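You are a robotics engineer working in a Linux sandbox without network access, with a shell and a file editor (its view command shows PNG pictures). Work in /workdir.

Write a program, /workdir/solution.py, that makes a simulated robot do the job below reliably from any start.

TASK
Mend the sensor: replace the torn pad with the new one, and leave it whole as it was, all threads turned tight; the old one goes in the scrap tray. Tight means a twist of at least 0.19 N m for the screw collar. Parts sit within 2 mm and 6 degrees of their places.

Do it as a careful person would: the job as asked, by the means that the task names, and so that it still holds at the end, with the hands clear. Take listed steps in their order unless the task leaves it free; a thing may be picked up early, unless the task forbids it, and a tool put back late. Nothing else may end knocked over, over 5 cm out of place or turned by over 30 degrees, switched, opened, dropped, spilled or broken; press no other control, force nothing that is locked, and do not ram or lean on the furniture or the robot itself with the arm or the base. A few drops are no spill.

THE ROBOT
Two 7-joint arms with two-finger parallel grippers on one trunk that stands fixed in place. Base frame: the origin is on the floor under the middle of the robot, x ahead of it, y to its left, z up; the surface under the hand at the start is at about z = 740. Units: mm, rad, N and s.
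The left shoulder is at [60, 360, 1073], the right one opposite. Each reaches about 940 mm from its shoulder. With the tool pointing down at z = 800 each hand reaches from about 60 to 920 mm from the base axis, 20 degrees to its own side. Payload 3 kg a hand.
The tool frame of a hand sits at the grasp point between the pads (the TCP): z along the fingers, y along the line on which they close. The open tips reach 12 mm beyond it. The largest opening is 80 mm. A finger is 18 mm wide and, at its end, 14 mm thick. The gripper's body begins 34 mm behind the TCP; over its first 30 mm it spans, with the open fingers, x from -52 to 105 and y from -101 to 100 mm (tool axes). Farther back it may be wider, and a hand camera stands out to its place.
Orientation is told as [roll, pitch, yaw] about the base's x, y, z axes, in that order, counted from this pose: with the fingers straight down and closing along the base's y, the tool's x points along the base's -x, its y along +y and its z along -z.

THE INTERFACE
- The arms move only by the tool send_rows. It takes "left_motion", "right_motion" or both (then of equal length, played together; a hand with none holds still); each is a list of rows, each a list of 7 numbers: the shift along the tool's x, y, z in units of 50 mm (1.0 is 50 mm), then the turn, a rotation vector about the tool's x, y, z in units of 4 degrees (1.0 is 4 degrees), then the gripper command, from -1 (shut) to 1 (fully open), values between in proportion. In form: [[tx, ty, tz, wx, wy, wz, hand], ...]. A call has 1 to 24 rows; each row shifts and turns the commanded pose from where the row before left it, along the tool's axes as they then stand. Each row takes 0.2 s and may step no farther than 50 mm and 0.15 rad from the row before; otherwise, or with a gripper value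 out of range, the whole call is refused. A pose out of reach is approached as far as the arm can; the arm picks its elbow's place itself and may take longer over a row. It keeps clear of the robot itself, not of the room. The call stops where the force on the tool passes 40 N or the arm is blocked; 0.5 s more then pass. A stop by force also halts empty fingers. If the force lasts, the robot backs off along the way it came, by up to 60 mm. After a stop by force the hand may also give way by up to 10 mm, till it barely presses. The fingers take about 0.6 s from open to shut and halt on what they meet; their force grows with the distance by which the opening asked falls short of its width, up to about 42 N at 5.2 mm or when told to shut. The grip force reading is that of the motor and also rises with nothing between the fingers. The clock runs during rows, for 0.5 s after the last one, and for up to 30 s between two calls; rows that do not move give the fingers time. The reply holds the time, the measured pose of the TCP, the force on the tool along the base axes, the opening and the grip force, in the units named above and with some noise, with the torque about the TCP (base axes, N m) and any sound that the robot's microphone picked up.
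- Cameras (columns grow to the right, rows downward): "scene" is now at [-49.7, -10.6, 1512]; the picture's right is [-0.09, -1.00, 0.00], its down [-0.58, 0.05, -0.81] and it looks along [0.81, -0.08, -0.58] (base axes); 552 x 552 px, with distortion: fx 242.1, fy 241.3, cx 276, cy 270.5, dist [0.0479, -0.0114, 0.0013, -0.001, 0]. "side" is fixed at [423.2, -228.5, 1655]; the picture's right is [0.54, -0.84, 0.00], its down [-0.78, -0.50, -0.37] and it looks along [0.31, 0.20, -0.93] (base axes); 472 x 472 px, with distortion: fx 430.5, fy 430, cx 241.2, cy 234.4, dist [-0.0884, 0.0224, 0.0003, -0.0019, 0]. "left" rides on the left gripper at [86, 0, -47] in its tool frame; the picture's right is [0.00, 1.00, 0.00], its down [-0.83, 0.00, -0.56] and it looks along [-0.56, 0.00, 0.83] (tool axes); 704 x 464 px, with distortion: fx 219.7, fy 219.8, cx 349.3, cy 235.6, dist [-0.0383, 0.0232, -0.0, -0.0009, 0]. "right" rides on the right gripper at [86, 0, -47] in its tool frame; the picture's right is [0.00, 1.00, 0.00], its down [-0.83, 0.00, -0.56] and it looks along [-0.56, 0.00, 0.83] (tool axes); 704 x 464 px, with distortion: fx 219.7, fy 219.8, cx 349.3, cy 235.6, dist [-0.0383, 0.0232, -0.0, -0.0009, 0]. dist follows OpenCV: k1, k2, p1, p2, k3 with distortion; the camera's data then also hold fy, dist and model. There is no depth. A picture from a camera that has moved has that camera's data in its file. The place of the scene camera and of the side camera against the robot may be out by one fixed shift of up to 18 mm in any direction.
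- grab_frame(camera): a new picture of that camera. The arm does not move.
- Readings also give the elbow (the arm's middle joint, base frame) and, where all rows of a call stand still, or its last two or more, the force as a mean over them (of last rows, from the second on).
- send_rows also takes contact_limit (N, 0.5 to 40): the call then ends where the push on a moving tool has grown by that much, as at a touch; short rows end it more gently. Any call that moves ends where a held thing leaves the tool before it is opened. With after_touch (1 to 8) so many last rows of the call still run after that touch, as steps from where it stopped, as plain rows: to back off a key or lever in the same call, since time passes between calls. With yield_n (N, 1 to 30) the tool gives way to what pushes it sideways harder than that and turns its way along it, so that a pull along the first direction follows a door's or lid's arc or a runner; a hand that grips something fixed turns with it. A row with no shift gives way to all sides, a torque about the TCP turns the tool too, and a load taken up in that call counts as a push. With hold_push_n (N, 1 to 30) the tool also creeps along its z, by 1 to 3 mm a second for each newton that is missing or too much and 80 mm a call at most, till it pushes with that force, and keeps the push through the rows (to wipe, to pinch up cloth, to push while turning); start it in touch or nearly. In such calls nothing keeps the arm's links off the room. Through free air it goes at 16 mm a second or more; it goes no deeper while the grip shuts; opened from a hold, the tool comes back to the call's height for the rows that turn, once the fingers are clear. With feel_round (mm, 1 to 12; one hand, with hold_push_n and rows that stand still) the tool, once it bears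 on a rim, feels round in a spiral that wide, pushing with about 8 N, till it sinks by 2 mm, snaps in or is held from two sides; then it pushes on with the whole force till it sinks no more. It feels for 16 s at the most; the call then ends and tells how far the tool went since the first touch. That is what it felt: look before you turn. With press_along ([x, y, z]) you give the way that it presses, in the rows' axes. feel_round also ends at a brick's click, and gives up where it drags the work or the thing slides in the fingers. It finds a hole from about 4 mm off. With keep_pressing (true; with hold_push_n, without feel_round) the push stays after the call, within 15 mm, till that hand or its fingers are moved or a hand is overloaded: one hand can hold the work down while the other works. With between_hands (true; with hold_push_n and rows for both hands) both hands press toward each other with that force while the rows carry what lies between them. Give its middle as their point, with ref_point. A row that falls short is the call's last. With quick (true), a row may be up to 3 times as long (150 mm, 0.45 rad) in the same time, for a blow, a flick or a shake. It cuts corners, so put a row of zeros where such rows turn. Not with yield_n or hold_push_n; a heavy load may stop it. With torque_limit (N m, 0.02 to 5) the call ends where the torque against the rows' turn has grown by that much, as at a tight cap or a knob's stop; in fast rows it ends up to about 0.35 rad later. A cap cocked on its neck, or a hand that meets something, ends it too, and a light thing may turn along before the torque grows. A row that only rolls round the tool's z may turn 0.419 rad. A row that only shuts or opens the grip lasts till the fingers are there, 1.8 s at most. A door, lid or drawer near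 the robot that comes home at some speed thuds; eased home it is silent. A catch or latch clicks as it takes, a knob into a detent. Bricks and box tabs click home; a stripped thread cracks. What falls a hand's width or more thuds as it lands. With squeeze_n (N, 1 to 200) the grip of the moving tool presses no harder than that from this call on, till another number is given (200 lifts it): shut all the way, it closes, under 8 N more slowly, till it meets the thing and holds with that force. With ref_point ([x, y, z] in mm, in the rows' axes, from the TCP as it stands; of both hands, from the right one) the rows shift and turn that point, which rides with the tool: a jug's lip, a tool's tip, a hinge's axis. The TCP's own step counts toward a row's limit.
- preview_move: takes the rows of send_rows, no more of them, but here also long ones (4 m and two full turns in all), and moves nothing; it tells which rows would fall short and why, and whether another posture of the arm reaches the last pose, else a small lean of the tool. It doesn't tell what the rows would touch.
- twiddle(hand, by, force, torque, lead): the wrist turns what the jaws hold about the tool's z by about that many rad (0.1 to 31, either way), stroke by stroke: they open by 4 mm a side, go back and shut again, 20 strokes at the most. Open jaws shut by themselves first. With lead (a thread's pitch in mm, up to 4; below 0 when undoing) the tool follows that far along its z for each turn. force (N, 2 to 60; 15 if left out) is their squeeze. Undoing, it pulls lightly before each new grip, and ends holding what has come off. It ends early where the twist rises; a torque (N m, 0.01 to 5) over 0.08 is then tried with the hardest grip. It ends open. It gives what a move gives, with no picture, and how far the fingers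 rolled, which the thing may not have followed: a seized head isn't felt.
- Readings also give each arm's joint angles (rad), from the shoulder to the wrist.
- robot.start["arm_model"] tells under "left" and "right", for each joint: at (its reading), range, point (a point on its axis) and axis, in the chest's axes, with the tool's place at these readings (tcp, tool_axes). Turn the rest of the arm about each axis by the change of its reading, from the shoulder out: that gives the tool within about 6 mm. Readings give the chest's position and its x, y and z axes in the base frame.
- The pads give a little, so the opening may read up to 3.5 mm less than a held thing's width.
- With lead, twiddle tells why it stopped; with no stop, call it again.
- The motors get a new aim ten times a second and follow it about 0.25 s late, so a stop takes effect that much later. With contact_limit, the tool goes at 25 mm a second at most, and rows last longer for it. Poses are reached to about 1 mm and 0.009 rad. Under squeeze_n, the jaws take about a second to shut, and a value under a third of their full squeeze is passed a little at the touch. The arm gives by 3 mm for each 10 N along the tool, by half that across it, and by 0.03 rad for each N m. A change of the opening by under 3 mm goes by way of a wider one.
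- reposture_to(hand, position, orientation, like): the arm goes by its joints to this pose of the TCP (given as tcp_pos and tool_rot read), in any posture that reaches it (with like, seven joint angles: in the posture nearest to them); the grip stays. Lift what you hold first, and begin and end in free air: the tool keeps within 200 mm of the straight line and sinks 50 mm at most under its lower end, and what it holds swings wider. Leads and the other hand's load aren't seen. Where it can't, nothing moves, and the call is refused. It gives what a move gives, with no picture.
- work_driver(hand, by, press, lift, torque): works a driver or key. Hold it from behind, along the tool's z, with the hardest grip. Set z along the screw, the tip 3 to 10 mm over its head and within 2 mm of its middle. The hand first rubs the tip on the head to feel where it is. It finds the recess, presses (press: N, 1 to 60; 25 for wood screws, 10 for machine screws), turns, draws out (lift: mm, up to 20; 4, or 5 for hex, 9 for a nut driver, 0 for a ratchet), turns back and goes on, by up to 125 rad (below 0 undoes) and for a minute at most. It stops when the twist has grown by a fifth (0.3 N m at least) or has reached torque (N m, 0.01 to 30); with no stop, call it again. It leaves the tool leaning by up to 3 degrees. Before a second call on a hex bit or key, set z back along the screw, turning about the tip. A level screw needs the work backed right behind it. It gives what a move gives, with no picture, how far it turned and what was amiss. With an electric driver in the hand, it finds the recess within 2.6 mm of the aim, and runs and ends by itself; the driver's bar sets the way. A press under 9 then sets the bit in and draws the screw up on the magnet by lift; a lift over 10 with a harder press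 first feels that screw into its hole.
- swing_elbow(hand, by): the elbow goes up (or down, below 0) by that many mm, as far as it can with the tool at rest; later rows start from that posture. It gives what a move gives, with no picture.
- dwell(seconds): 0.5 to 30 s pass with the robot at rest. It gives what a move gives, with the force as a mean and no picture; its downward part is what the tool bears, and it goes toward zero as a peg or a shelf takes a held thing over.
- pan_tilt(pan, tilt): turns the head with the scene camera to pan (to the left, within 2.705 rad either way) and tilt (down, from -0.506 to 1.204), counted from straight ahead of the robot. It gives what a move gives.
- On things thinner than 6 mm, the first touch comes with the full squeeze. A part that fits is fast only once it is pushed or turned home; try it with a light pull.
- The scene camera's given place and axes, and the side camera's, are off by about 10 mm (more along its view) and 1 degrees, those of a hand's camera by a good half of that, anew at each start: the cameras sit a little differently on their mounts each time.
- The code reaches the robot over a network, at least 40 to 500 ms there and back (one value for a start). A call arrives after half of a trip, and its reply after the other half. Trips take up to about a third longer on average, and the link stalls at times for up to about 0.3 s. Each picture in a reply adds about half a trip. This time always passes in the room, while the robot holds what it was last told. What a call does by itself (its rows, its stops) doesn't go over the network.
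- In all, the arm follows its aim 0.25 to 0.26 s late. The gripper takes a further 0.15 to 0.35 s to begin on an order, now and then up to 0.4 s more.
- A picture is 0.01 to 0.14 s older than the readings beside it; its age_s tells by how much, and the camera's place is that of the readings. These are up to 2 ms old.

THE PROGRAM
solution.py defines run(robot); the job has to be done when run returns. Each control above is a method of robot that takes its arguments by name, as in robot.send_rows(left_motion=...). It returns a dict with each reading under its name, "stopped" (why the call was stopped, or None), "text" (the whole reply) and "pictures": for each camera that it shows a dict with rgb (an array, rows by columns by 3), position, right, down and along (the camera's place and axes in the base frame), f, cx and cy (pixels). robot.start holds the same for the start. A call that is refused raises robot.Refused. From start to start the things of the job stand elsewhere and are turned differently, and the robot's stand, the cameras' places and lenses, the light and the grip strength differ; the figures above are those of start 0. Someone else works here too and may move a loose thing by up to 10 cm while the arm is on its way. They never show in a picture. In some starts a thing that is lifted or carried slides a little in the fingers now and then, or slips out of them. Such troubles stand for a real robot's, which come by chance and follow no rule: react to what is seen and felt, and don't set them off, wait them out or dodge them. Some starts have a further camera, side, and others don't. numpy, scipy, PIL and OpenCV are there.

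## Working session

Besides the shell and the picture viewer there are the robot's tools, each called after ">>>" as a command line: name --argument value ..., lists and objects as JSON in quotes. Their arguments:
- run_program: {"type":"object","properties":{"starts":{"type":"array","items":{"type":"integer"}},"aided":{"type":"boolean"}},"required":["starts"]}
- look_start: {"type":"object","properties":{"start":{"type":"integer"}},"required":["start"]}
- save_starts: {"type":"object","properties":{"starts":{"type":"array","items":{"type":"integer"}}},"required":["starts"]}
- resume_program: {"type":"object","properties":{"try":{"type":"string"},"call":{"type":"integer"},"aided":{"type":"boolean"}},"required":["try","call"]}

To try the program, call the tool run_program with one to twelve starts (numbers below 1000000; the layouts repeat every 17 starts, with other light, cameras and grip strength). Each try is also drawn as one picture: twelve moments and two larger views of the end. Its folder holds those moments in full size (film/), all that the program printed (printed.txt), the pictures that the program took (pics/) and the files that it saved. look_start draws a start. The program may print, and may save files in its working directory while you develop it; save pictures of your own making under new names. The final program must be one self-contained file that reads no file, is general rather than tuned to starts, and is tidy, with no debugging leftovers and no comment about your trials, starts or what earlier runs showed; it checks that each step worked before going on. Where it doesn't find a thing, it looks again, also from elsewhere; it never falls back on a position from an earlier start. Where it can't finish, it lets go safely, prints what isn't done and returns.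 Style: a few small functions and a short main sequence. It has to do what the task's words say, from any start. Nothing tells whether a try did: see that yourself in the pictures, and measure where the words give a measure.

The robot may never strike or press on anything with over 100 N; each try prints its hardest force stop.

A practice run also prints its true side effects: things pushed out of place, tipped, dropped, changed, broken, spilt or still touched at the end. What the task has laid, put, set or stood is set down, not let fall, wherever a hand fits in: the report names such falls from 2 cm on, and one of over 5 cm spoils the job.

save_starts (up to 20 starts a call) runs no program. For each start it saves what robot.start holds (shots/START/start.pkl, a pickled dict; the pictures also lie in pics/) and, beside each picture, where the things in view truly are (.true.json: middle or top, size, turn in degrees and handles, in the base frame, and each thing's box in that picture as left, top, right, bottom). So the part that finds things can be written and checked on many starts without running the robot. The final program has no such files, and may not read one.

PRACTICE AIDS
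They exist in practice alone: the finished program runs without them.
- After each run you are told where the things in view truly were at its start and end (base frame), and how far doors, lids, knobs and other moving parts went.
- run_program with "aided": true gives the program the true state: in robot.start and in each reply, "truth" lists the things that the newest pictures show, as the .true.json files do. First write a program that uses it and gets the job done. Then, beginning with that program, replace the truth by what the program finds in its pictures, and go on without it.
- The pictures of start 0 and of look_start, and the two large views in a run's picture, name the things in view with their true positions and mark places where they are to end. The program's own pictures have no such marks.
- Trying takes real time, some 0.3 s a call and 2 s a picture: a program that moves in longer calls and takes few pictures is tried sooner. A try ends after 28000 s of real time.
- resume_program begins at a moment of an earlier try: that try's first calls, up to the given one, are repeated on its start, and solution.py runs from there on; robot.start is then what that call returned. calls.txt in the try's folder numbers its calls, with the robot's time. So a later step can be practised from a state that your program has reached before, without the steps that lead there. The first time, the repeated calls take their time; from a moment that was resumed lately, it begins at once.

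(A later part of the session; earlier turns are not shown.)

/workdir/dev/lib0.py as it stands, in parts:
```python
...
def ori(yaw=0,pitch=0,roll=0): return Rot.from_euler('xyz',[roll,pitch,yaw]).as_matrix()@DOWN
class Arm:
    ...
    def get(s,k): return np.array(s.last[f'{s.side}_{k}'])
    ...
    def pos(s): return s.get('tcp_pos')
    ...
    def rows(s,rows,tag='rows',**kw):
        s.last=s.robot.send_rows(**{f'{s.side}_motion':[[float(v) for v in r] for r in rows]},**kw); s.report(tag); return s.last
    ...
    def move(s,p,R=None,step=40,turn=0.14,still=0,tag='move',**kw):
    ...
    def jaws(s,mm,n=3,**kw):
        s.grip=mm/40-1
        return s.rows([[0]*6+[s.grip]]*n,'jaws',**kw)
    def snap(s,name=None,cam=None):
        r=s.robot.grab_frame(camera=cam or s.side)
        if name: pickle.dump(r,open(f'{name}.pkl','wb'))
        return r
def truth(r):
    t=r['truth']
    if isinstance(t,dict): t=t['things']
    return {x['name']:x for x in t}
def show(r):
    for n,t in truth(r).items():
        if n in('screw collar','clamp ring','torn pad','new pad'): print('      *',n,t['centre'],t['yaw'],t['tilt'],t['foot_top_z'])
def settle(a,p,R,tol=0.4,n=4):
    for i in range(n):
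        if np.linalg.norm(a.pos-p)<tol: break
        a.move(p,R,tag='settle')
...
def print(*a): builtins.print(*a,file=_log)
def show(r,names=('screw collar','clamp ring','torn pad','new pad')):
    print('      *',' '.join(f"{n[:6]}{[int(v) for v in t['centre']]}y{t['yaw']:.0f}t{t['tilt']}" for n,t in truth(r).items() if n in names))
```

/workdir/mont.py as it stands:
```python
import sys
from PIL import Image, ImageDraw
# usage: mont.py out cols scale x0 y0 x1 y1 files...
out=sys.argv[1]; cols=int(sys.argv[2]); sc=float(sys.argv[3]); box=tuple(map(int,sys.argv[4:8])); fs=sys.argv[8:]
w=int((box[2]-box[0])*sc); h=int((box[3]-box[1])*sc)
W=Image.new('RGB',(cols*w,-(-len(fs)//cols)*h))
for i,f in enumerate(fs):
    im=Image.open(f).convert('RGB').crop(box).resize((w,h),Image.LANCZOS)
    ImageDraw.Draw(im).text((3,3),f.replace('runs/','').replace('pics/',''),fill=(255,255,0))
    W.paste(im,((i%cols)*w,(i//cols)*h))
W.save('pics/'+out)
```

View /workdir/pics/m1.png

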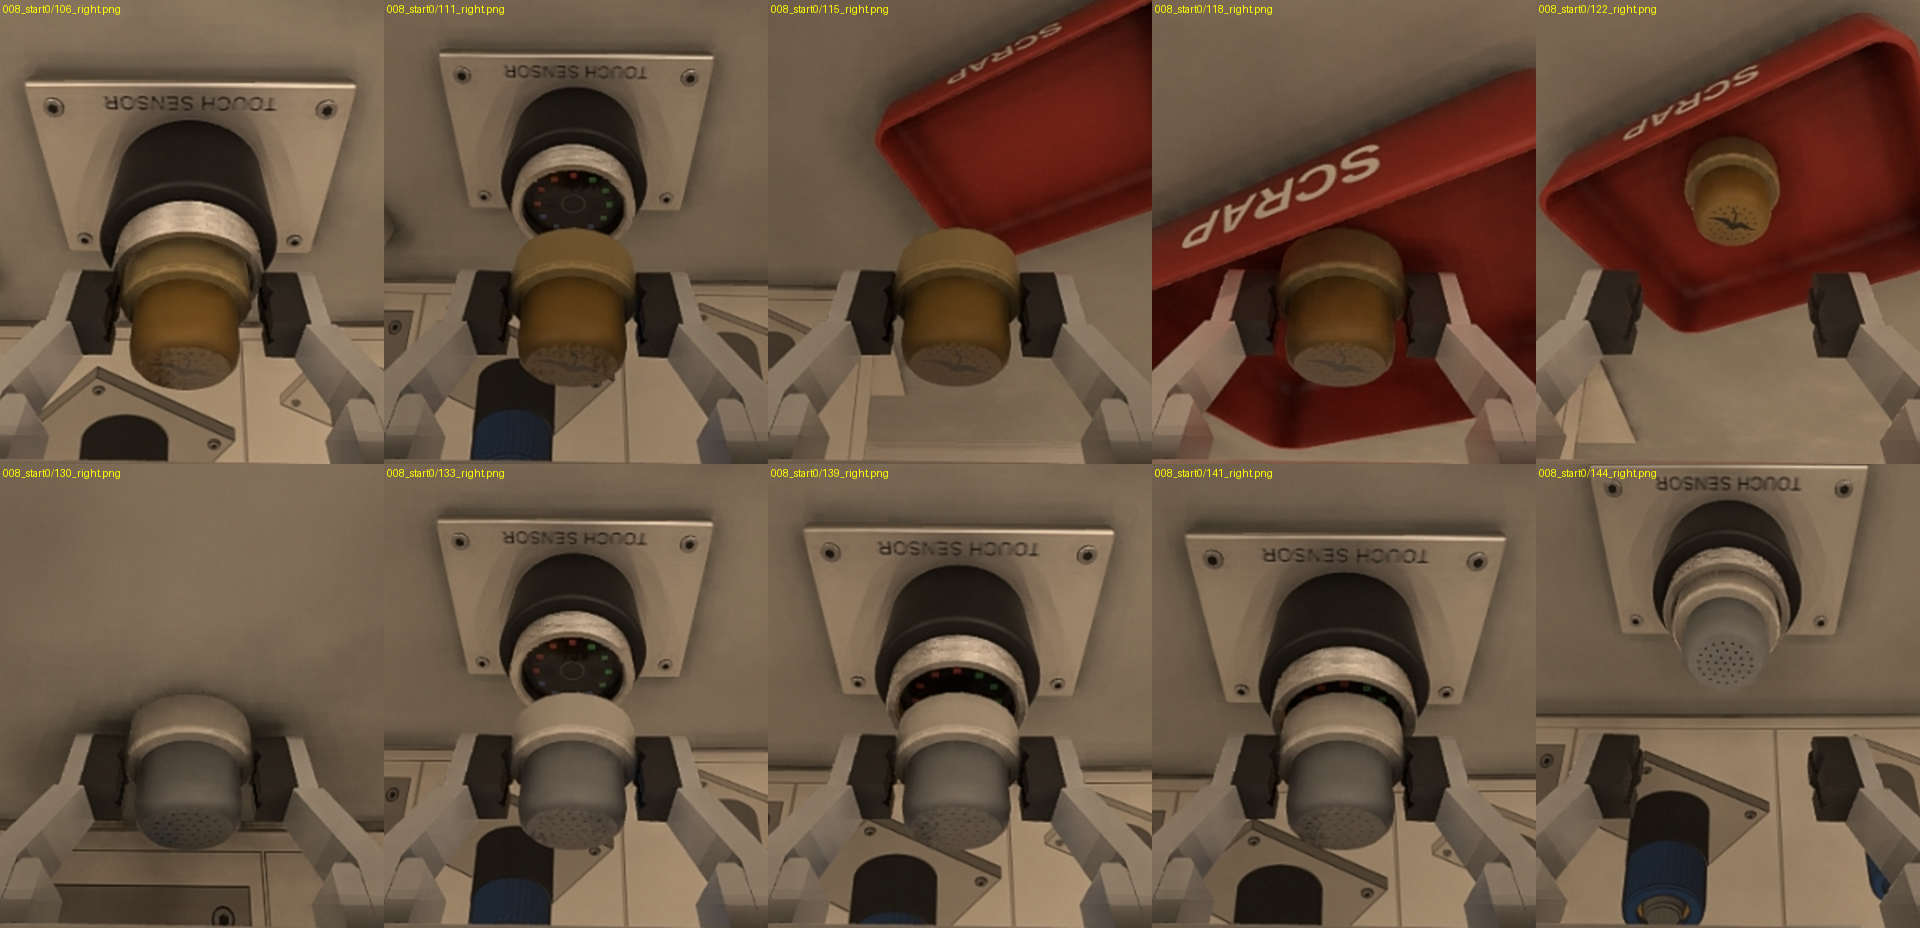

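```bash
cd /workdir; tail -1 runs/008_start0/calls.txt; cat > dev/e7.py <<'E'
def down(a,mm,step=1.5,lim=4,tag='down'):
    n=int(np.ceil(mm/step)); a.rows([[0,0,mm/n/50,0,0,0,a.grip]]*n,tag,contact_limit=lim); show(a.last)
def run(robot):
    a=Arm(robot,'right',60/40-1)
    c=np.array([720,-150.]); r=np.array([611,-188.]); k=np.array([599,-80.])
    a.move([*r,850],ori()); a.snap('q0'); a.move([*r,790],ori()); a.snap('q1')
    a.move([*r,754],ori(),step=20); settle(a,[*r,754],ori(),0.7,2)
    a.jaws(0,1,squeeze_n=20); zg=a.pos[2]-740; show(a.snap('q2'))
    a.move([*r,850],ori()); a.move([*c,850],ori()); 
    a.move([*c,826+zg],ori()); settle(a,[*c,826+zg],ori(),0.7,2); show(a.snap('q3'))
    down(a,24,1.5,4); a.jaws(60,1); show(a.last)
    a.move([c[0]+20,c[1],850],ori()); show(a.snap('q4'))
    a.grip=1
    a.move([*k,850],ori()); a.snap('k0'); a.move([*k,800],ori()); a.snap('k1')
    a.move([*k,760],ori(),step=20); settle(a,[*k,760],ori(),0.7,2)
    a.jaws(0,1,squeeze_n=20); zg=a.pos[2]-740; show(a.snap('k2'))
    a.move([*k,860],ori()); a.move([*c,860],ori(1.57)); 
    a.move([*c,826+zg],ori(1.57)); settle(a,[*c,826+zg],ori(1.57),0.7,2); show(a.snap('k3'))
    down(a,42,2,4); a.snap('k4')
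    a.rows([[0,0,0.5/50,0,0,0,-1]],'push')
    for i in range(5):
        a.rows([[0,0,0.75/9/50,0,0,20/4,-1]]*9+[[0]*6+[-1]]*2,'turn',torque_limit=0.2); show(a.last)
        if a.last['stopped']: break
        z=a.pos[2]
        a.jaws(70,1); show(a.last)
        a.rows([[0,0,0,0,0,-20/4,a.grip]]*9,'back')
        settle(a,[*c,z],ori(1.57),0.7,1)
        a.jaws(0,1,squeeze_n=20)
    a.snap('k5')
E
cat dev/lib0.py dev/e7.py > solution.py
```

```text
113 203.9 s grab_frame
```

>>> resume_program --try "008_start0" --call 113 --aided true

```text
start 0: the program ran to its end; ended at 314 s after 58 calls; force stops 0; side effects: ts collar is still touched; picture: runs/009_start0/film.png
truly, at the start (base frame, mm): new pad middle [783.0, -282.0, 755.0], turned 145.0 degrees; clamp ring middle [720.0, -150.0, 810.0], turned -90.0 degrees; screw collar middle [720.0, -150.0, 802.0], turned -90.0 degrees; torn pad middle [720.0, -150.0, 807.0], turned -90.0 degrees; scrap top [698.0, 128.0, 744.0], turned -62.0 degrees; spares dish middle [592.0, -343.0, 747.0], turned -81.0 degrees; cradle bracket middle [480.0, -210.0, 760.0], turned 91.0 degrees; scrap tray middle [698.0, 128.0, 754.0], turned -62.0 degrees
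truly, at the end (base frame, mm): new pad middle [720.0, -150.0, 807.0], turned 144.0 degrees; clamp ring middle [720.0, -150.0, 810.0], turned -90.0 degrees; screw collar middle [720.0, -150.0, 803.0], turned 91.0 degrees; torn pad middle [688.0, 118.0, 759.0], turned -90.0 degrees; scrap top [698.0, 128.0, 744.0], turned -62.0 degrees; touch sensor leaflet middle [934.0, -184.0, 873.0], turned -89.0 degrees; spares dish middle [592.0, -343.0, 747.0], turned -81.0 degrees; cradle bracket middle [480.0, -210.0, 760.0], turned 91.0 degrees; scrap tray middle [698.0, 128.0, 754.0], turned -62.0 degrees
```

```bash
cd /workdir; R=$(ls -d runs/* | tail -1); echo $R; cat $R/log.txt | sed 's/new pa\[720, -150, 807\]y144t0//; s/torn p.*//' | cut -c1-130; python3 mont.py m1.png 6 1.3 230 140 470 430 $(ls $R/pics/*_right.png | tail -11)
```

```text
runs/009_start0
move t 205.9 p [ 611.1 -187.4  851.4] r [ 0.005 -0.004  0.002] F [0.  0.7 0.3] T [-0.02  0.03  0.  ] w 59.6 g 0.1 
move t 208.1 p [ 610.9 -188.3  789.5] r [-0.003  0.005  0.004] F [ 0.3 -0.1  1. ] T [-0.03 -0.01  0.  ] w 59.6 g 0.1 
move t 210.4 p [ 610.9 -188.3  753.5] r [ 0.003 -0.002 -0.005] F [-0.5  0.1 -0.1] T [-0.03  0.01 -0.01] w 59.6 g 0.1 
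jaws t 212.8 p [ 611.  -188.6  753.8] r [ 0.003 -0.003 -0.005] F [ 0.1  0.1 -0.1] T [ 0.02 -0.01 -0.02] w 44.6 g 20.3 
      *  clamp [611, -189, 745]y-90t0 screw [599, -80, 756]y-179t0 
move t 215.2 p [ 610.8 -186.7  849.8] r [-0.004  0.002  0.002] F [ 0.5  0.2 -1. ] T [0.02 0.03 0.  ] w 44.6 g 20.7 
move t 216.9 p [ 719.3 -151.3  850.3] r [-0.002  0.002  0.002] F [-0.4 -0.5 -0.1] T [0.   0.02 0.02] w 44.6 g 19.9 
move t 218.1 p [ 721.5 -149.7  838.6] r [0.005 0.    0.002] F [-0.3  0.7 -0.2] T [0.   0.   0.01] w 44.6 g 20.1 
settle t 219.2 p [ 719.7 -149.7  840. ] r [-0.004  0.002 -0.007] F [-0.3  0.1 -0.3] T [ 0.01  0.   -0.01] w 44.6 g 20.4 
      *  clamp [720, -150, 831]y-90t1 screw [599, -80, 756]y-179t0 
down t 224.4 p [ 720.5 -149.5  819.9] r [-0.004  0.002 -0.007] F [0.3 0.2 0.6] T [ 0.04 -0.03 -0.02] w 44.6 g 20.4 STOP
     >> stopped in row 16 (right hand): the force on the tool changed by as much as was asked; the commanded pose now lies on the 
      *  clamp [720, -150, 811]y-90t1 screw [599, -80, 756]y-179t0 
jaws t 226.0 p [ 720.5 -149.4  819.8] r [-0.004  0.002 -0.007] F [ 0.8  0.  -0.6] T [0.   0.02 0.04] w 60.6 g 0.1 
      *  clamp [720, -150, 810]y-90t0 screw [599, -80, 756]y-179t0 
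move t 227.2 p [ 739.3 -149.2  851.1] r [0.007 0.002 0.002] F [ 0.9 -0.7 -0.1] T [-0.04  0.02  0.  ] w 60.6 g 0.0 
      *  clamp [720, -150, 810]y-90t0 screw [599, -80, 756]y-179t0 
move t 229.8 p [597.6 -81.6 848.8] r [-0.006 -0.007  0.   ] F [-0.1  0.4  0.3] T [0.02 0.03 0.  ] w 80.0 g 0.1 
move t 232.0 p [597.3 -79.5 798.9] r [0.002 0.    0.   ] F [-0.4 -0.3 -0.4] T [0.03 0.   0.03] w 80.0 g 0.1 
move t 234.1 p [600.3 -81.3 759.3] r [0.004 0.    0.002] F [0.5 0.  0.3] T [ 0.01  0.04 -0.02] w 80.0 g 0.0 
settle t 235.5 p [599.5 -79.6 759.4] r [-0.007  0.     0.002] F [ 0.5  1.2 -0.3] T [ 0.   -0.02 -0.02] w 80.0 g 0.1 
settle t 236.7 p [599.5 -79.8 760.7] r [ 0.004 -0.002  0.002] F [ 0.4 -0.4 -0.2] T [-0.01  0.02  0.01] w 80.0 g 0.1 
jaws t 239.3 p [599.5 -79.8 760.8] r [ 0.004 -0.002  0.   ] F [-0.1 -0.3 -1. ] T [ 0.02 -0.02 -0.01] w 57.9 g 16.7 
      *  clamp [720, -150, 810]y-90t0 screw [599, -80, 756]y-179t0 
move t 241.7 p [600.8 -79.1 858.4] r [0.002 0.    0.002] F [ 0.2 -0.1 -1.3] T [-0.05 -0.01  0.01] w 57.9 g 16.6 
move t 245.2 p [ 719.2 -151.1  861.3] r [3.000e-03 1.000e-03 1.562e+00] F [ 0.1  0.5 -0.5] T [-0.03 -0.03 -0.04] w 57.9 g 16.1 
move t 246.5 p [ 719.6 -148.7  846. ] r [0.003 0.002 1.569] F [ 0.8  0.  -0.7] T [-0.01 -0.02 -0.01] w 57.9 g 17.1 
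settle t 247.8 p [ 720.1 -151.   848.3] r [-0.005  0.003  1.578] F [-0.9 -0.2 -1.1] T [-0.02  0.    0.  ] w 57.9 g 16.6 
settle t 249.0 p [ 720.4 -150.4  846.2] r [0.004 0.002 1.569] F [ 0.  -0.1 -1.1] T [-0.01  0.04 -0.02] w 57.9 g 16.7 
      *  clamp [720, -150, 810]y-90t0 screw [720, -150, 842]y-89t0 
down t 254.7 p [ 720.  -150.1  811.5] r [0.004 0.003 1.569] F [-0.3  1.  -0.4] T [ 0.   -0.01 -0.02] w 57.9 g 17.0 STOP
     >> stopped in row 19 (right hand): the force on the tool changed by as much as was asked; the commanded pose now lies on the 
      *  clamp [720, -150, 810]y-90t0 screw [720, -150, 807]y-89t0 
push t 256.6 p [ 720.  -150.   811.5] r [0.004 0.003 1.569] F [ 0.1  0.4 -0.9] T [-0.04  0.01 -0.04] w 57.9 g 16.8 
turn t 260.8 p [ 720.2 -148.5  808.3] r [ 0.     0.003 -1.578] F [ 2.   3.8 -1.6] T [ 0.02 -0.02 -0.04] w 57.9 g 20.5 
      *  clamp [720, -150, 810]y-90t0 screw [720, -150, 806]y91t0 
jaws t 263.3 p [ 720.2 -148.5  808.2] r [ 0.     0.004 -1.574] F [ 0.5 -0.5  0.7] T [ 0.01 -0.01 -0.02] w 69.8 g 0.1 
      *  clamp [720, -150, 810]y-90t0 screw [720, -150, 806]y91t0 
back t 266.2 p [ 720.3 -149.9  809.8] r [-0.002  0.002  1.575] F [-0.4  0.   0.8] T [ 0.01 -0.05 -0.02] w 69.8 g 0.1 
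settle t 267.4 p [ 719.2 -149.9  807.9] r [0.    0.002 1.566] F [ 0.1 -0.2 -0.3] T [-0.01 -0.02 -0.01] w 69.8 g 0.0 
jaws t 269.6 p [ 719.9 -150.2  808.5] r [0.007 0.    1.564] F [0.3 0.4 0.3] T [0.   0.   0.02] w 57.8 g 16.8 
turn t 273.3 p [ 720.1 -150.   807.5] r [ 0.     0.004 -1.581] F [3.3 0.  1.3] T [ 0.06 -0.27 -0.04] w 57.8 g 20.6 
      *  clamp [720, -150, 810]y-90t0 screw [720, -150, 805]y-89t0 
jaws t 275.0 p [ 719.2 -149.9  807. ] r [ 0.     0.002 -1.581] F [ 0.2  0.3 -0.5] T [ 0.01  0.   -0.05] w 69.8 g 0.0 
      *  clamp [720, -150, 810]y-90t0 screw [720, -150, 805]y-89t0 
back t 277.9 p [ 719.5 -149.3  807.1] r [ 0.004 -0.004  1.567] F [-0.2  0.2  0.7] T [-0.02  0.    0.  ] w 69.8 g 0.0 
settle t 279.1 p [ 719.6 -150.5  807.5] r [ 0.003 -0.005  1.564] F [1.1 0.4 0.6] T [0.   0.   0.01] w 69.8 g 0.1 
jaws t 281.4 p [ 720.  -150.7  807.7] r [0.004 0.004 1.562] F [ 0.4 -0.1  0.9] T [-0.03 -0.02  0.  ] w 57.9 g 16.7 
turn t 284.5 p [ 720.1 -149.4  806.9] r [ 0.004  0.    -1.581] F [0.5 3.  0.2] T [-0.01  0.04 -0.03] w 57.9 g 17.3 
      *  clamp [720, -150, 810]y-90t0 screw [720, -150, 805]y91t0 
jaws t 286.1 p [ 720.3 -151.2  807.1] r [ 0.003  0.    -1.572] F [-0.2  0.7  0.1] T [0.01 0.   0.  ] w 69.8 g 0.0 
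      *  clamp [720, -150, 810]y-90t0 screw [720, -150, 805]y91t0 
back t 288.9 p [ 719.9 -150.9  806.2] r [-0.005  0.005  1.571] F [0.2 0.2 1.3] T [ 0.   -0.04 -0.04] w 69.8 g 0.1 
settle t 290.0 p [ 720.1 -151.   807.5] r [ 0.004 -0.005  1.562] F [-0.3 -0.3 -0.3] T [-0.01 -0.09  0.  ] w 69.8 g 0.0 
jaws t 292.2 p [ 720.1 -150.8  807.4] r [ 0.004 -0.005  1.562] F [ 0.4 -0.4  1. ] T [-0.02  0.   -0.02] w 57.7 g 16.6 
turn t 295.9 p [ 720.  -149.7  806.8] r [ 0.     0.005 -1.581] F [-1.1  3.3  0.2] T [-0.06 -0.13 -0.02] w 57.7 g 20.4 
      *  clamp [720, -150, 810]y-90t0 screw [720, -150, 804]y-89t0 
jaws t 297.6 p [ 720.3 -150.2  806.9] r [ 0.     0.005 -1.581] F [ 0.5 -0.1  0.3] T [0.01 0.   0.03] w 69.8 g 0.0 
      *  clamp [720, -150, 810]y-90t0 screw [720, -150, 804]y-89t0 
back t 300.5 p [ 719.8 -149.7  806.4] r [ 0.005 -0.003  1.571] F [-1.3  0.  -1.2] T [ 0.02 -0.04 -0.02] w 69.8 g 0.1 
jaws t 302.5 p [ 720.  -150.   806.4] r [ 0.005 -0.004  1.562] F [0.2 0.3 0.7] T [-0.01  0.01 -0.02] w 57.9 g 16.5 
turn t 306.2 p [ 720.  -150.3  805.4] r [-0.002  0.005 -1.576] F [-0.4  0.4  0.8] T [ 0.08 -0.37 -0.05] w 57.9 g 20.8 
      *  clamp [720, -150, 810]y-90t0 screw [720, -150, 803]y91t0 
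jaws t 308.3 p [ 720.  -150.3  805.4] r [-0.002  0.005 -1.576] F [-0.6  0.4 -0.8] T [ 0.   -0.01 -0.01] w 69.9 g 0.2 
      *  clamp [720, -150, 810]y-90t0 screw [720, -150, 803]y91t0 
back t 311.2 p [ 720.2 -150.1  804.9] r [ 0.005 -0.007  1.567] F [-0.6 -1.3 -0.1] T [ 0.01  0.01 -0.04] w 69.9 g 0.0 
jaws t 313.3 p [ 720.  -149.5  805. ] r [ 0.007 -0.007  1.564] F [-2.7  1.4  0. ] T [ 0.   -0.09  0.  ] w 57.9 g 16.9 
```

View /workdir/pics/m1.png

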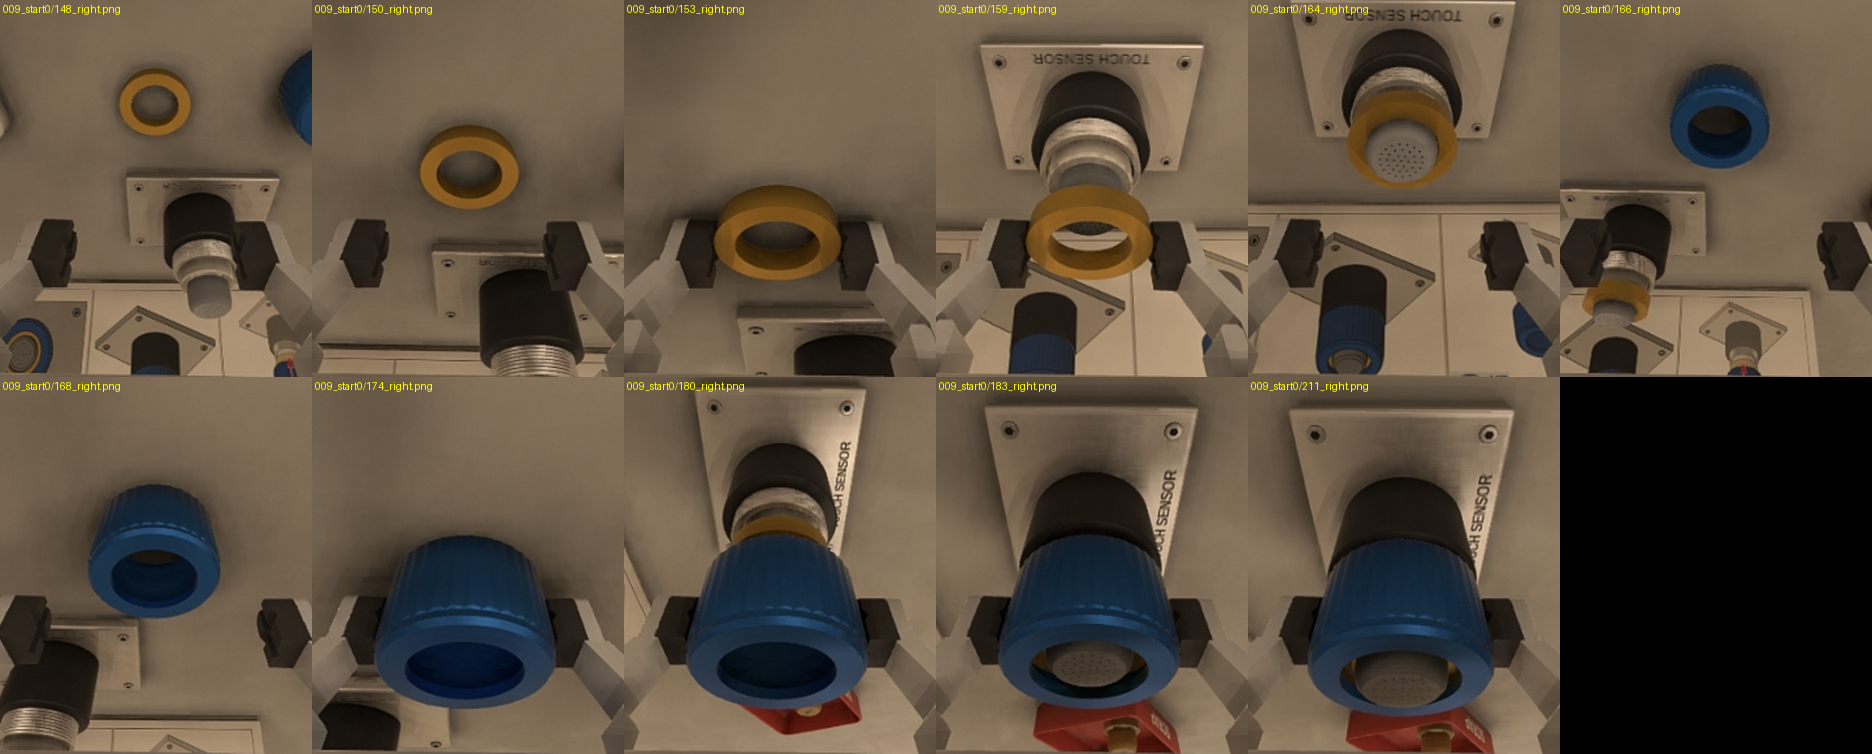

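```bash
cd /workdir; tail -1 runs/009_start0/calls.txt; cat > dev/e8.py <<'E'
def run(robot):
    a=Arm(robot,'right',-1)
    a.rows([[0,0,0.75/9/50,0,0,20/4,-1]]*6+[[0]*6+[-1]]*2,'turn',torque_limit=0.2); show(a.last,['screw collar'])
    for i in range(40):
        a.rows([[0,0,0,0,0,2/4,-1]]*2+[[0]*6+[-1]]*3,'inch'); show(a.last,['screw collar'])
        if abs(a.get('wrist_torque')[2])>0.9 or a.last['stopped']: break
    print(a.last['text'])
    a.jaws(70,1); show(a.last,['screw collar'])
E
cat dev/lib0.py dev/e8.py > solution.py
```

```text
171 313.8 s grab_frame
```

>>> resume_program --try "009_start0" --call 171 --aided true

```text
start 0: the program ran to its end; ended at 399 s after 42 calls; force stops 0; side effects: none; picture: runs/010_start0/film.png
truly, at the start (base frame, mm): new pad middle [783.0, -282.0, 755.0], turned 145.0 degrees; clamp ring middle [720.0, -150.0, 810.0], turned -90.0 degrees; screw collar middle [720.0, -150.0, 802.0], turned -90.0 degrees; torn pad middle [720.0, -150.0, 807.0], turned -90.0 degrees; scrap top [698.0, 128.0, 744.0], turned -62.0 degrees; spares dish middle [592.0, -343.0, 747.0], turned -81.0 degrees; cradle bracket middle [480.0, -210.0, 760.0], turned 91.0 degrees; scrap tray middle [698.0, 128.0, 754.0], turned -62.0 degrees
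truly, at the end (base frame, mm): new pad middle [720.0, -150.0, 807.0], turned 144.0 degrees; clamp ring middle [611.0, -189.0, 744.0], turned -90.0 degrees; screw collar middle [720.0, -150.0, 803.0], turned -124.0 degrees; torn pad middle [688.0, 118.0, 759.0], turned -90.0 degrees; scrap top [698.0, 128.0, 744.0], turned -62.0 degrees; touch sensor leaflet middle [934.0, -184.0, 873.0], turned -89.0 degrees; spares dish middle [592.0, -343.0, 747.0], turned -81.0 degrees; cradle bracket middle [480.0, -210.0, 760.0], turned 91.0 degrees; scrap tray middle [698.0, 128.0, 754.0], turned -62.0 degrees
```

```bash
cd /workdir; R=$(ls -d runs/* | tail -1); echo $R; cat $R/log.txt | grep -v '^left\|^chest' | sed 's/p \[.*\] r/r/' | paste - - | cut -c1-170
```

```text
runs/010_start0
turn t 315.4 r [ 0.009  0.007 -0.537] F [ 4.1 -0.6 -0.1] T [ 0.03 -0.12 -0.02] w 56.3 g 20.9 	      * screw [720, -150, 803]y-19t0
inch t 317.5 r [ 0.008  0.007 -0.611] F [ 4.7 -1.7 -0.3] T [-0.03 -0.06  0.01] w 56.3 g 20.3 	      * screw [720, -150, 803]y-24t0
inch t 319.4 r [ 0.007  0.012 -0.68 ] F [ 0.7 -3.7  0.3] T [ 0.04 -0.14  0.05] w 56.3 g 20.2 	      * screw [720, -150, 803]y-28t0
inch t 321.4 r [ 0.005  0.009 -0.745] F [ 1.1 -3.5  0. ] T [-0.07 -0.03  0.  ] w 56.3 g 20.3 	      * screw [720, -150, 803]y-31t0
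inch t 323.5 r [ 0.005  0.01  -0.817] F [ 4.4 -3.3 -0.6] T [ 0.06 -0.13  0.03] w 56.3 g 20.5 	      * screw [720, -150, 803]y-35t0
inch t 325.6 r [ 0.004  0.012 -0.89 ] F [ 0.1 -3.4 -0.1] T [ 0.06 -0.16  0.03] w 56.3 g 20.9 	      * screw [720, -150, 803]y-40t0
inch t 327.6 r [ 0.005  0.011 -0.956] F [ 4.  -2.3 -0.5] T [0.01 0.01 0.01] w 56.3 g 20.3 	      * screw [720, -150, 803]y-43t0
inch t 329.6 r [ 0.003  0.01  -1.028] F [ 3.6 -5.4  0.4] T [ 0.02 -0.15  0.  ] w 56.3 g 20.2 	      * screw [720, -150, 803]y-47t0
inch t 331.6 r [ 0.002  0.011 -1.094] F [ 4.3 -1.9 -0.4] T [ 0.06 -0.18  0.05] w 56.3 g 20.8 	      * screw [720, -150, 803]y-51t0
inch t 333.6 r [ 0.002  0.01  -1.162] F [ 1.  -4.2 -1. ] T [0.   0.02 0.05] w 56.3 g 19.9 	      * screw [720, -150, 803]y-55t0
inch t 335.6 r [ 0.     0.011 -1.234] F [ 0.8 -3.3 -0.5] T [ 0.02 -0.23  0.05] w 56.3 g 20.0 	      * screw [720, -150, 803]y-59t0
inch t 337.6 r [ 0.     0.01  -1.309] F [ 0.6 -3.   0. ] T [0.   0.05 0.03] w 56.3 g 20.7 	      * screw [720, -150, 803]y-64t0
inch t 339.7 r [-1.000e-03  7.000e-03 -1.373e+00] F [ 1.  -2.9 -0.1] T [-0.02  0.    0.03] w 56.3 g 20.2 	      * screw [720, -150, 803]y-67t0
inch t 341.7 r [-0.004  0.007 -1.445] F [ 0.4 -3.8 -0.6] T [-0.02  0.02  0.06] w 56.3 g 20.2 	      * screw [720, -150, 803]y-71t0
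inch t 343.8 r [-0.004  0.005 -1.513] F [ 0.5 -4.7  0.1] T [0.04 0.02 0.05] w 56.3 g 20.5 	      * screw [720, -150, 803]y-75t0
inch t 345.8 r [-0.004  0.003 -1.587] F [ 1.3 -3.5 -0.8] T [-0.03  0.04  0.01] w 56.3 g 20.4 	      * screw [720, -150, 803]y-79t0
inch t 347.8 r [-0.004  0.003 -1.657] F [ 0.1 -6.5  0.5] T [-0.04 -0.01  0.01] w 56.3 g 20.2 	      * screw [720, -150, 803]y-83t0
inch t 349.8 r [-0.003  0.005 -1.724] F [ 1.5 -4.3 -0.8] T [0.02 0.01 0.01] w 56.3 g 19.9 	      * screw [720, -150, 803]y-87t0
inch t 351.8 r [-0.007  0.003 -1.794] F [-2.5 -5.   0.9] T [-0.04  0.05  0.02] w 56.3 g 20.0 	      * screw [720, -150, 803]y-91t0
inch t 353.8 r [-7.000e-03  1.000e-03 -1.864e+00] F [-2.2 -4.1  0.5] T [-0.03 -0.03  0.  ] w 56.3 g 20.3 	      * screw [720, -150, 803]y-95t0
inch t 355.9 r [-0.009  0.007 -1.932] F [-2.7 -3.8 -0.6] T [-0.03  0.03  0.  ] w 56.3 g 20.4 	      * screw [720, -150, 803]y-99t0
inch t 357.9 r [-0.009  0.005 -2.004] F [-2.8 -5.1 -0.3] T [-0.02  0.    0.03] w 56.3 g 19.9 	      * screw [720, -150, 803]y-103t0
inch t 359.9 r [-0.009  0.004 -2.073] F [-1.9 -3.9  0.2] T [-0.01  0.    0.04] w 56.3 g 21.0 	      * screw [720, -150, 803]y-107t0
inch t 361.9 r [-9.000e-03  1.000e-03 -2.143e+00] F [-2.9 -3.1 -0.7] T [-0.01  0.04  0.01] w 56.3 g 20.0 	      * screw [720, -150, 803]y-111t0
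inch t 363.9 r [-1.000e-02  2.000e-03 -2.213e+00] F [-2.  -4.4 -0.4] T [ 0.03 -0.01  0.04] w 56.3 g 21.0 	      * screw [720, -150, 803]y-115t0
inch t 365.9 r [-0.015  0.003 -2.283] F [-0.4 -2.   0.1] T [0.05 0.07 0.  ] w 56.3 g 20.2 	      * screw [720, -150, 803]y-119t0
inch t 368.0 r [-1.700e-02  2.000e-03 -2.349e+00] F [-0.8 -6.7  0.3] T [0.08 0.18 0.06] w 56.3 g 20.2 	      * screw [720, -150, 803]y-123t0
inch t 370.1 r [-1.400e-02 -2.000e-03 -2.372e+00] F [-1.3 -7.5  0.4] T [0.03 0.16 0.03] w 56.3 g 20.3 	      * screw [720, -150, 803]y-124t0
inch t 372.1 r [-1.400e-02 -2.000e-03 -2.372e+00] F [-1.2 -7.   0.3] T [0.07 0.14 0.04] w 56.3 g 20.6 	      * screw [720, -150, 803]y-124t0
inch t 374.1 r [-1.400e-02 -2.000e-03 -2.372e+00] F [-1.6 -6.7  0.3] T [ 0.05  0.15 -0.01] w 56.3 g 20.3 	      * screw [720, -150, 803]y-124t0
inch t 376.1 r [-1.200e-02 -2.000e-03 -2.372e+00] F [-1.4 -7.2  0.3] T [0.02 0.13 0.03] w 56.3 g 19.9 	      * screw [720, -150, 803]y-124t0
inch t 378.1 r [-1.200e-02 -2.000e-03 -2.372e+00] F [-1.3 -6.2 -1. ] T [0.04 0.11 0.03] w 56.3 g 20.4 	      * screw [720, -150, 803]y-124t0
inch t 380.1 r [-1.200e-02 -2.000e-03 -2.372e+00] F [-0.3 -7.4 -0.4] T [0.02 0.07 0.04] w 56.3 g 20.7 	      * screw [720, -150, 803]y-124t0
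inch t 382.1 r [-1.200e-02 -2.000e-03 -2.372e+00] F [-0.6 -7.1  0.4] T [0.01 0.12 0.02] w 56.3 g 19.9 	      * screw [720, -150, 803]y-124t0
inch t 384.0 r [-1.200e-02 -2.000e-03 -2.372e+00] F [-1.  -7.5 -0.6] T [0.02 0.1  0.03] w 56.3 g 20.2 	      * screw [720, -150, 803]y-124t0
inch t 386.1 r [-1.200e-02 -2.000e-03 -2.372e+00] F [-1.1 -6.9 -0.1] T [-0.02  0.09  0.04] w 56.3 g 20.1 	      * screw [720, -150, 803]y-124t0
inch t 388.2 r [-1.200e-02 -2.000e-03 -2.372e+00] F [-1.5 -6.7  0.1] T [-0.02  0.12 -0.01] w 56.3 g 20.5 	      * screw [720, -150, 803]y-124t0
inch t 390.3 r [-1.200e-02 -2.000e-03 -2.372e+00] F [-1.9 -6.3  0. ] T [ 0.    0.09 -0.08] w 56.3 g 20.5 	      * screw [720, -150, 803]y-124t0
inch t 392.3 r [-1.200e-02 -2.000e-03 -2.372e+00] F [-0.9 -6.8 -0.2] T [0.05 0.12 0.04] w 56.3 g 20.4 	      * screw [720, -150, 803]y-124t0
inch t 394.5 r [-1.200e-02 -2.000e-03 -2.372e+00] F [-0.8 -6.7  0.4] T [0.01 0.12 0.  ] w 56.3 g 20.4 	      * screw [720, -150, 803]y-124t0
inch t 396.5 r [-1.200e-02 -2.000e-03 -2.372e+00] F [-2.2 -6.5  0. ] T [0.01 0.08 0.02] w 56.3 g 20.2 	      * screw [720, -150, 803]y-124t0
time_s: 396.5	right_tcp_pos: [719.2, -150.7, 826.4]
right_tool_rot: [-0.012, -0.002, -2.372]	right_wrist_force: [-2.2, -6.5, 0.0]
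right_mean force: [-1.13, -6.56, 0.03]	right_wrist_torque: [0.01, 0.08, 0.02]
right_grip_width: 56.3	right_grip_force: 20.2
right_joint angles: [1.21, 1.522, -1.442, 1.513, 1.518, 1.457, 2.073]	right_elbow: [251.2, -96.1, 1078.8]
right joints allow a turn about the tool's z of: [0.0, -5.76]	head pan, tilt: [-0.093, 0.618]
jaws t 398.9 r [-0.012  0.    -2.372] F [0.2 0.1 0.7] T [ 0.   -0.01  0.03] w 70.4 g 0.1 	      * screw [720, -150, 803]y-124t0
```

```bash
cd /workdir; diff <(head -171 runs/009_start0/calls.txt) <(head -171 runs/010_start0/calls.txt) | head -20; sed -n '113,172p' runs/009_start0/calls.txt | tr '\n' ' '; echo; echo;  sed -n '113,172p' runs/010_start0/calls.txt | tr '\n' ' '; ls runs/010_start0/pics
```

```text
121,171c121,171
< 121 215.2 s send_rows
< 122 216.9 s send_rows
< 123 218.1 s send_rows
< 124 219.2 s send_rows
< 125 219.8 s grab_frame
< 126 224.4 s send_rows
< 127 226.0 s send_rows
< 128 227.2 s send_rows
< 129 227.7 s grab_frame
< 130 229.8 s send_rows
< 131 230.2 s grab_frame
< 132 232.0 s send_rows
< 133 232.5 s grab_frame
< 134 234.1 s send_rows
< 135 235.5 s send_rows
< 136 236.7 s send_rows
< 137 239.3 s send_rows
< 138 239.8 s grab_frame
< 139 241.7 s send_rows
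113 203.9 s grab_frame 114 205.9 s send_rows 115 206.5 s grab_frame 116 208.1 s send_rows 117 208.7 s grab_frame 118 210.4 s send_rows 119 212.8 s send_rows 120 213.3 s grab_frame 121 215.2 s send_rows 122 216.9 s send_rows 123 218.1 s send_rows 124 219.2 s send_rows 125 219.8 s grab_frame 126 224.4 s send_rows 127 226.0 s send_rows 128 227.2 s send_rows 129 227.7 s grab_frame 130 229.8 s send_rows 131 230.2 s grab_frame 132 232.0 s send_rows 133 232.5 s grab_frame 134 234.1 s send_rows 135 235.5 s send_rows 136 236.7 s send_rows 137 239.3 s send_rows 138 239.8 s grab_frame 139 241.7 s send_rows 140 245.2 s send_rows 141 246.5 s send_rows 142 247.8 s send_rows 143 249.0 s send_rows 144 249.6 s grab_frame 145 254.7 s send_rows 146 255.2 s grab_frame 147 256.6 s send_rows 148 260.8 s send_rows 149 263.3 s send_rows 150 266.2 s send_rows 151 267.4 s send_rows 152 269.6 s send_rows 153 273.3 s send_rows 154 275.0 s send_rows 155 277.9 s send_rows 156 279.1 s send_rows 157 281.4 s send_rows 158 284.5 s send_rows 159 286.1 s send_rows 160 288.9 s send_rows 161 290.0 s send_rows 162 292.2 s send_rows 163 295.9 s send_rows 164 297.6 s send_rows 165 300.5 s send_rows 166 302.5 s send_rows 167 306.2 s send_rows 168 308.3 s send_rows 169 311.2 s send_rows 170 313.3 s send_rows 171 313.8 s grab_frame 

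113 203.9 s grab_frame 114 205.9 s send_rows 115 206.5 s grab_frame 116 208.1 s send_rows 117 208.7 s grab_frame 118 210.4 s send_rows 119 212.8 s send_rows 120 213.3 s grab_frame 121 215.9 s send_rows 122 217.5 s send_rows 123 218.7 s send_rows 124 219.9 s send_rows 125 220.4 s grab_frame 126 223.2 s send_rows 127 225.1 s send_rows 128 226.3 s send_rows 129 226.8 s grab_frame 130 228.8 s send_rows 131 229.3 s grab_frame 132 230.9 s send_rows 133 231.5 s grab_frame 134 233.1 s send_rows 135 234.4 s send_rows 136 235.7 s send_rows 137 238.4 s send_rows 138 238.9 s grab_frame 139 240.8 s send_rows 140 244.5 s send_rows 141 245.6 s send_rows 142 247.0 s send_rows 143 248.2 s send_rows 144 248.7 s grab_frame 145 253.3 s send_rows 146 253.8 s grab_frame 147 255.3 s send_rows 148 258.9 s send_rows 149 261.3 s send_rows 150 264.1 s send_rows 151 265.4 s send_rows 152 267.8 s send_rows 153 271.0 s send_rows 154 273.1 s send_rows 155 275.9 s send_rows 156 277.0 s send_rows 157 279.5 s send_rows 158 282.6 s send_rows 159 284.6 s send_rows 160 287.4 s send_rows 161 288.7 s send_rows 162 291.5 s send_rows 163 294.7 s send_rows 164 296.4 s send_rows 165 299.4 s send_rows 166 301.6 s send_rows 167 304.8 s send_rows 168 306.6 s send_rows 169 309.6 s send_rows 170 312.0 s send_rows 171 312.5 s grab_frame 172 315.4 s send_rows 212_right.json
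212_right.png
```

View /workdir/runs/010_start0/film.png

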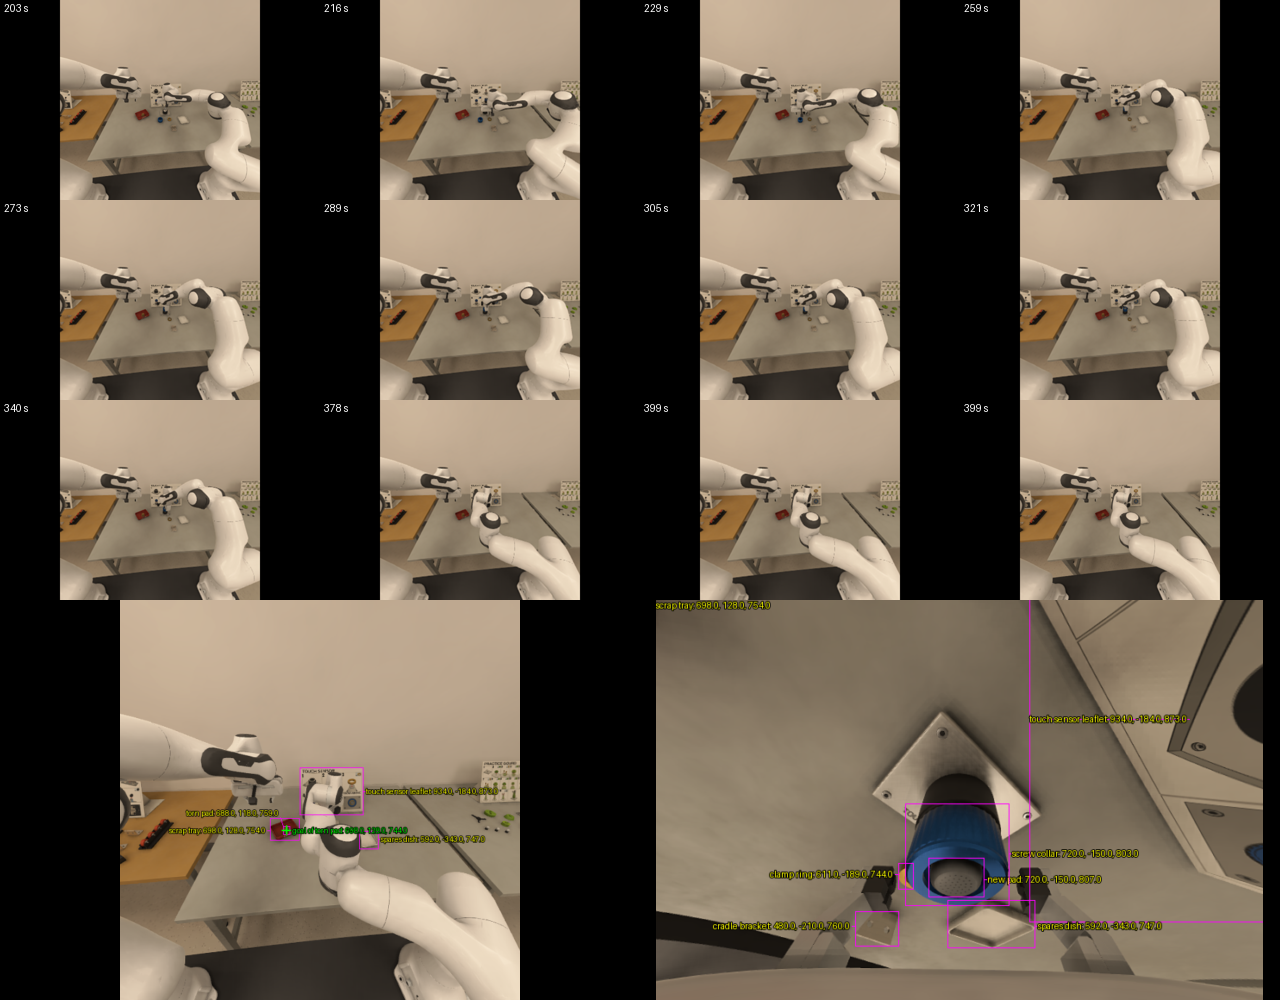

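```bash
cd /workdir; cat > dev/e9.py <<'E'
def run(robot):
    T=truth(robot.start)
    a=Arm(robot,'right'); b=Arm(robot,'left')
    c=np.array(T['screw collar']['centre'][:2]); n=np.array(T['new pad']['centre'][:2]); t=np.array(T['scrap tray']['centre'][:2])
    b.move([450,380,1050],ori()); 
    a.last=b.last
    a.move([c[0]-60,c[1]-80,1000],ori()); a.snap('v0')
    a.move([c[0]+20,c[1],920],ori()); a.snap('c0')
    a.move([c[0],c[1],845],ori(1.3)); a.snap('c1')
    a.move([c[0],c[1],845],ori(0)); a.snap('c2')
    a.move([c[0],c[1],845],ori(-1.3)); a.snap('c3')
    a.move([n[0],n[1],860],ori()); a.snap('n0')
E
cat dev/lib0.py dev/e9.py > solution.py
```

```text
(no output)
```

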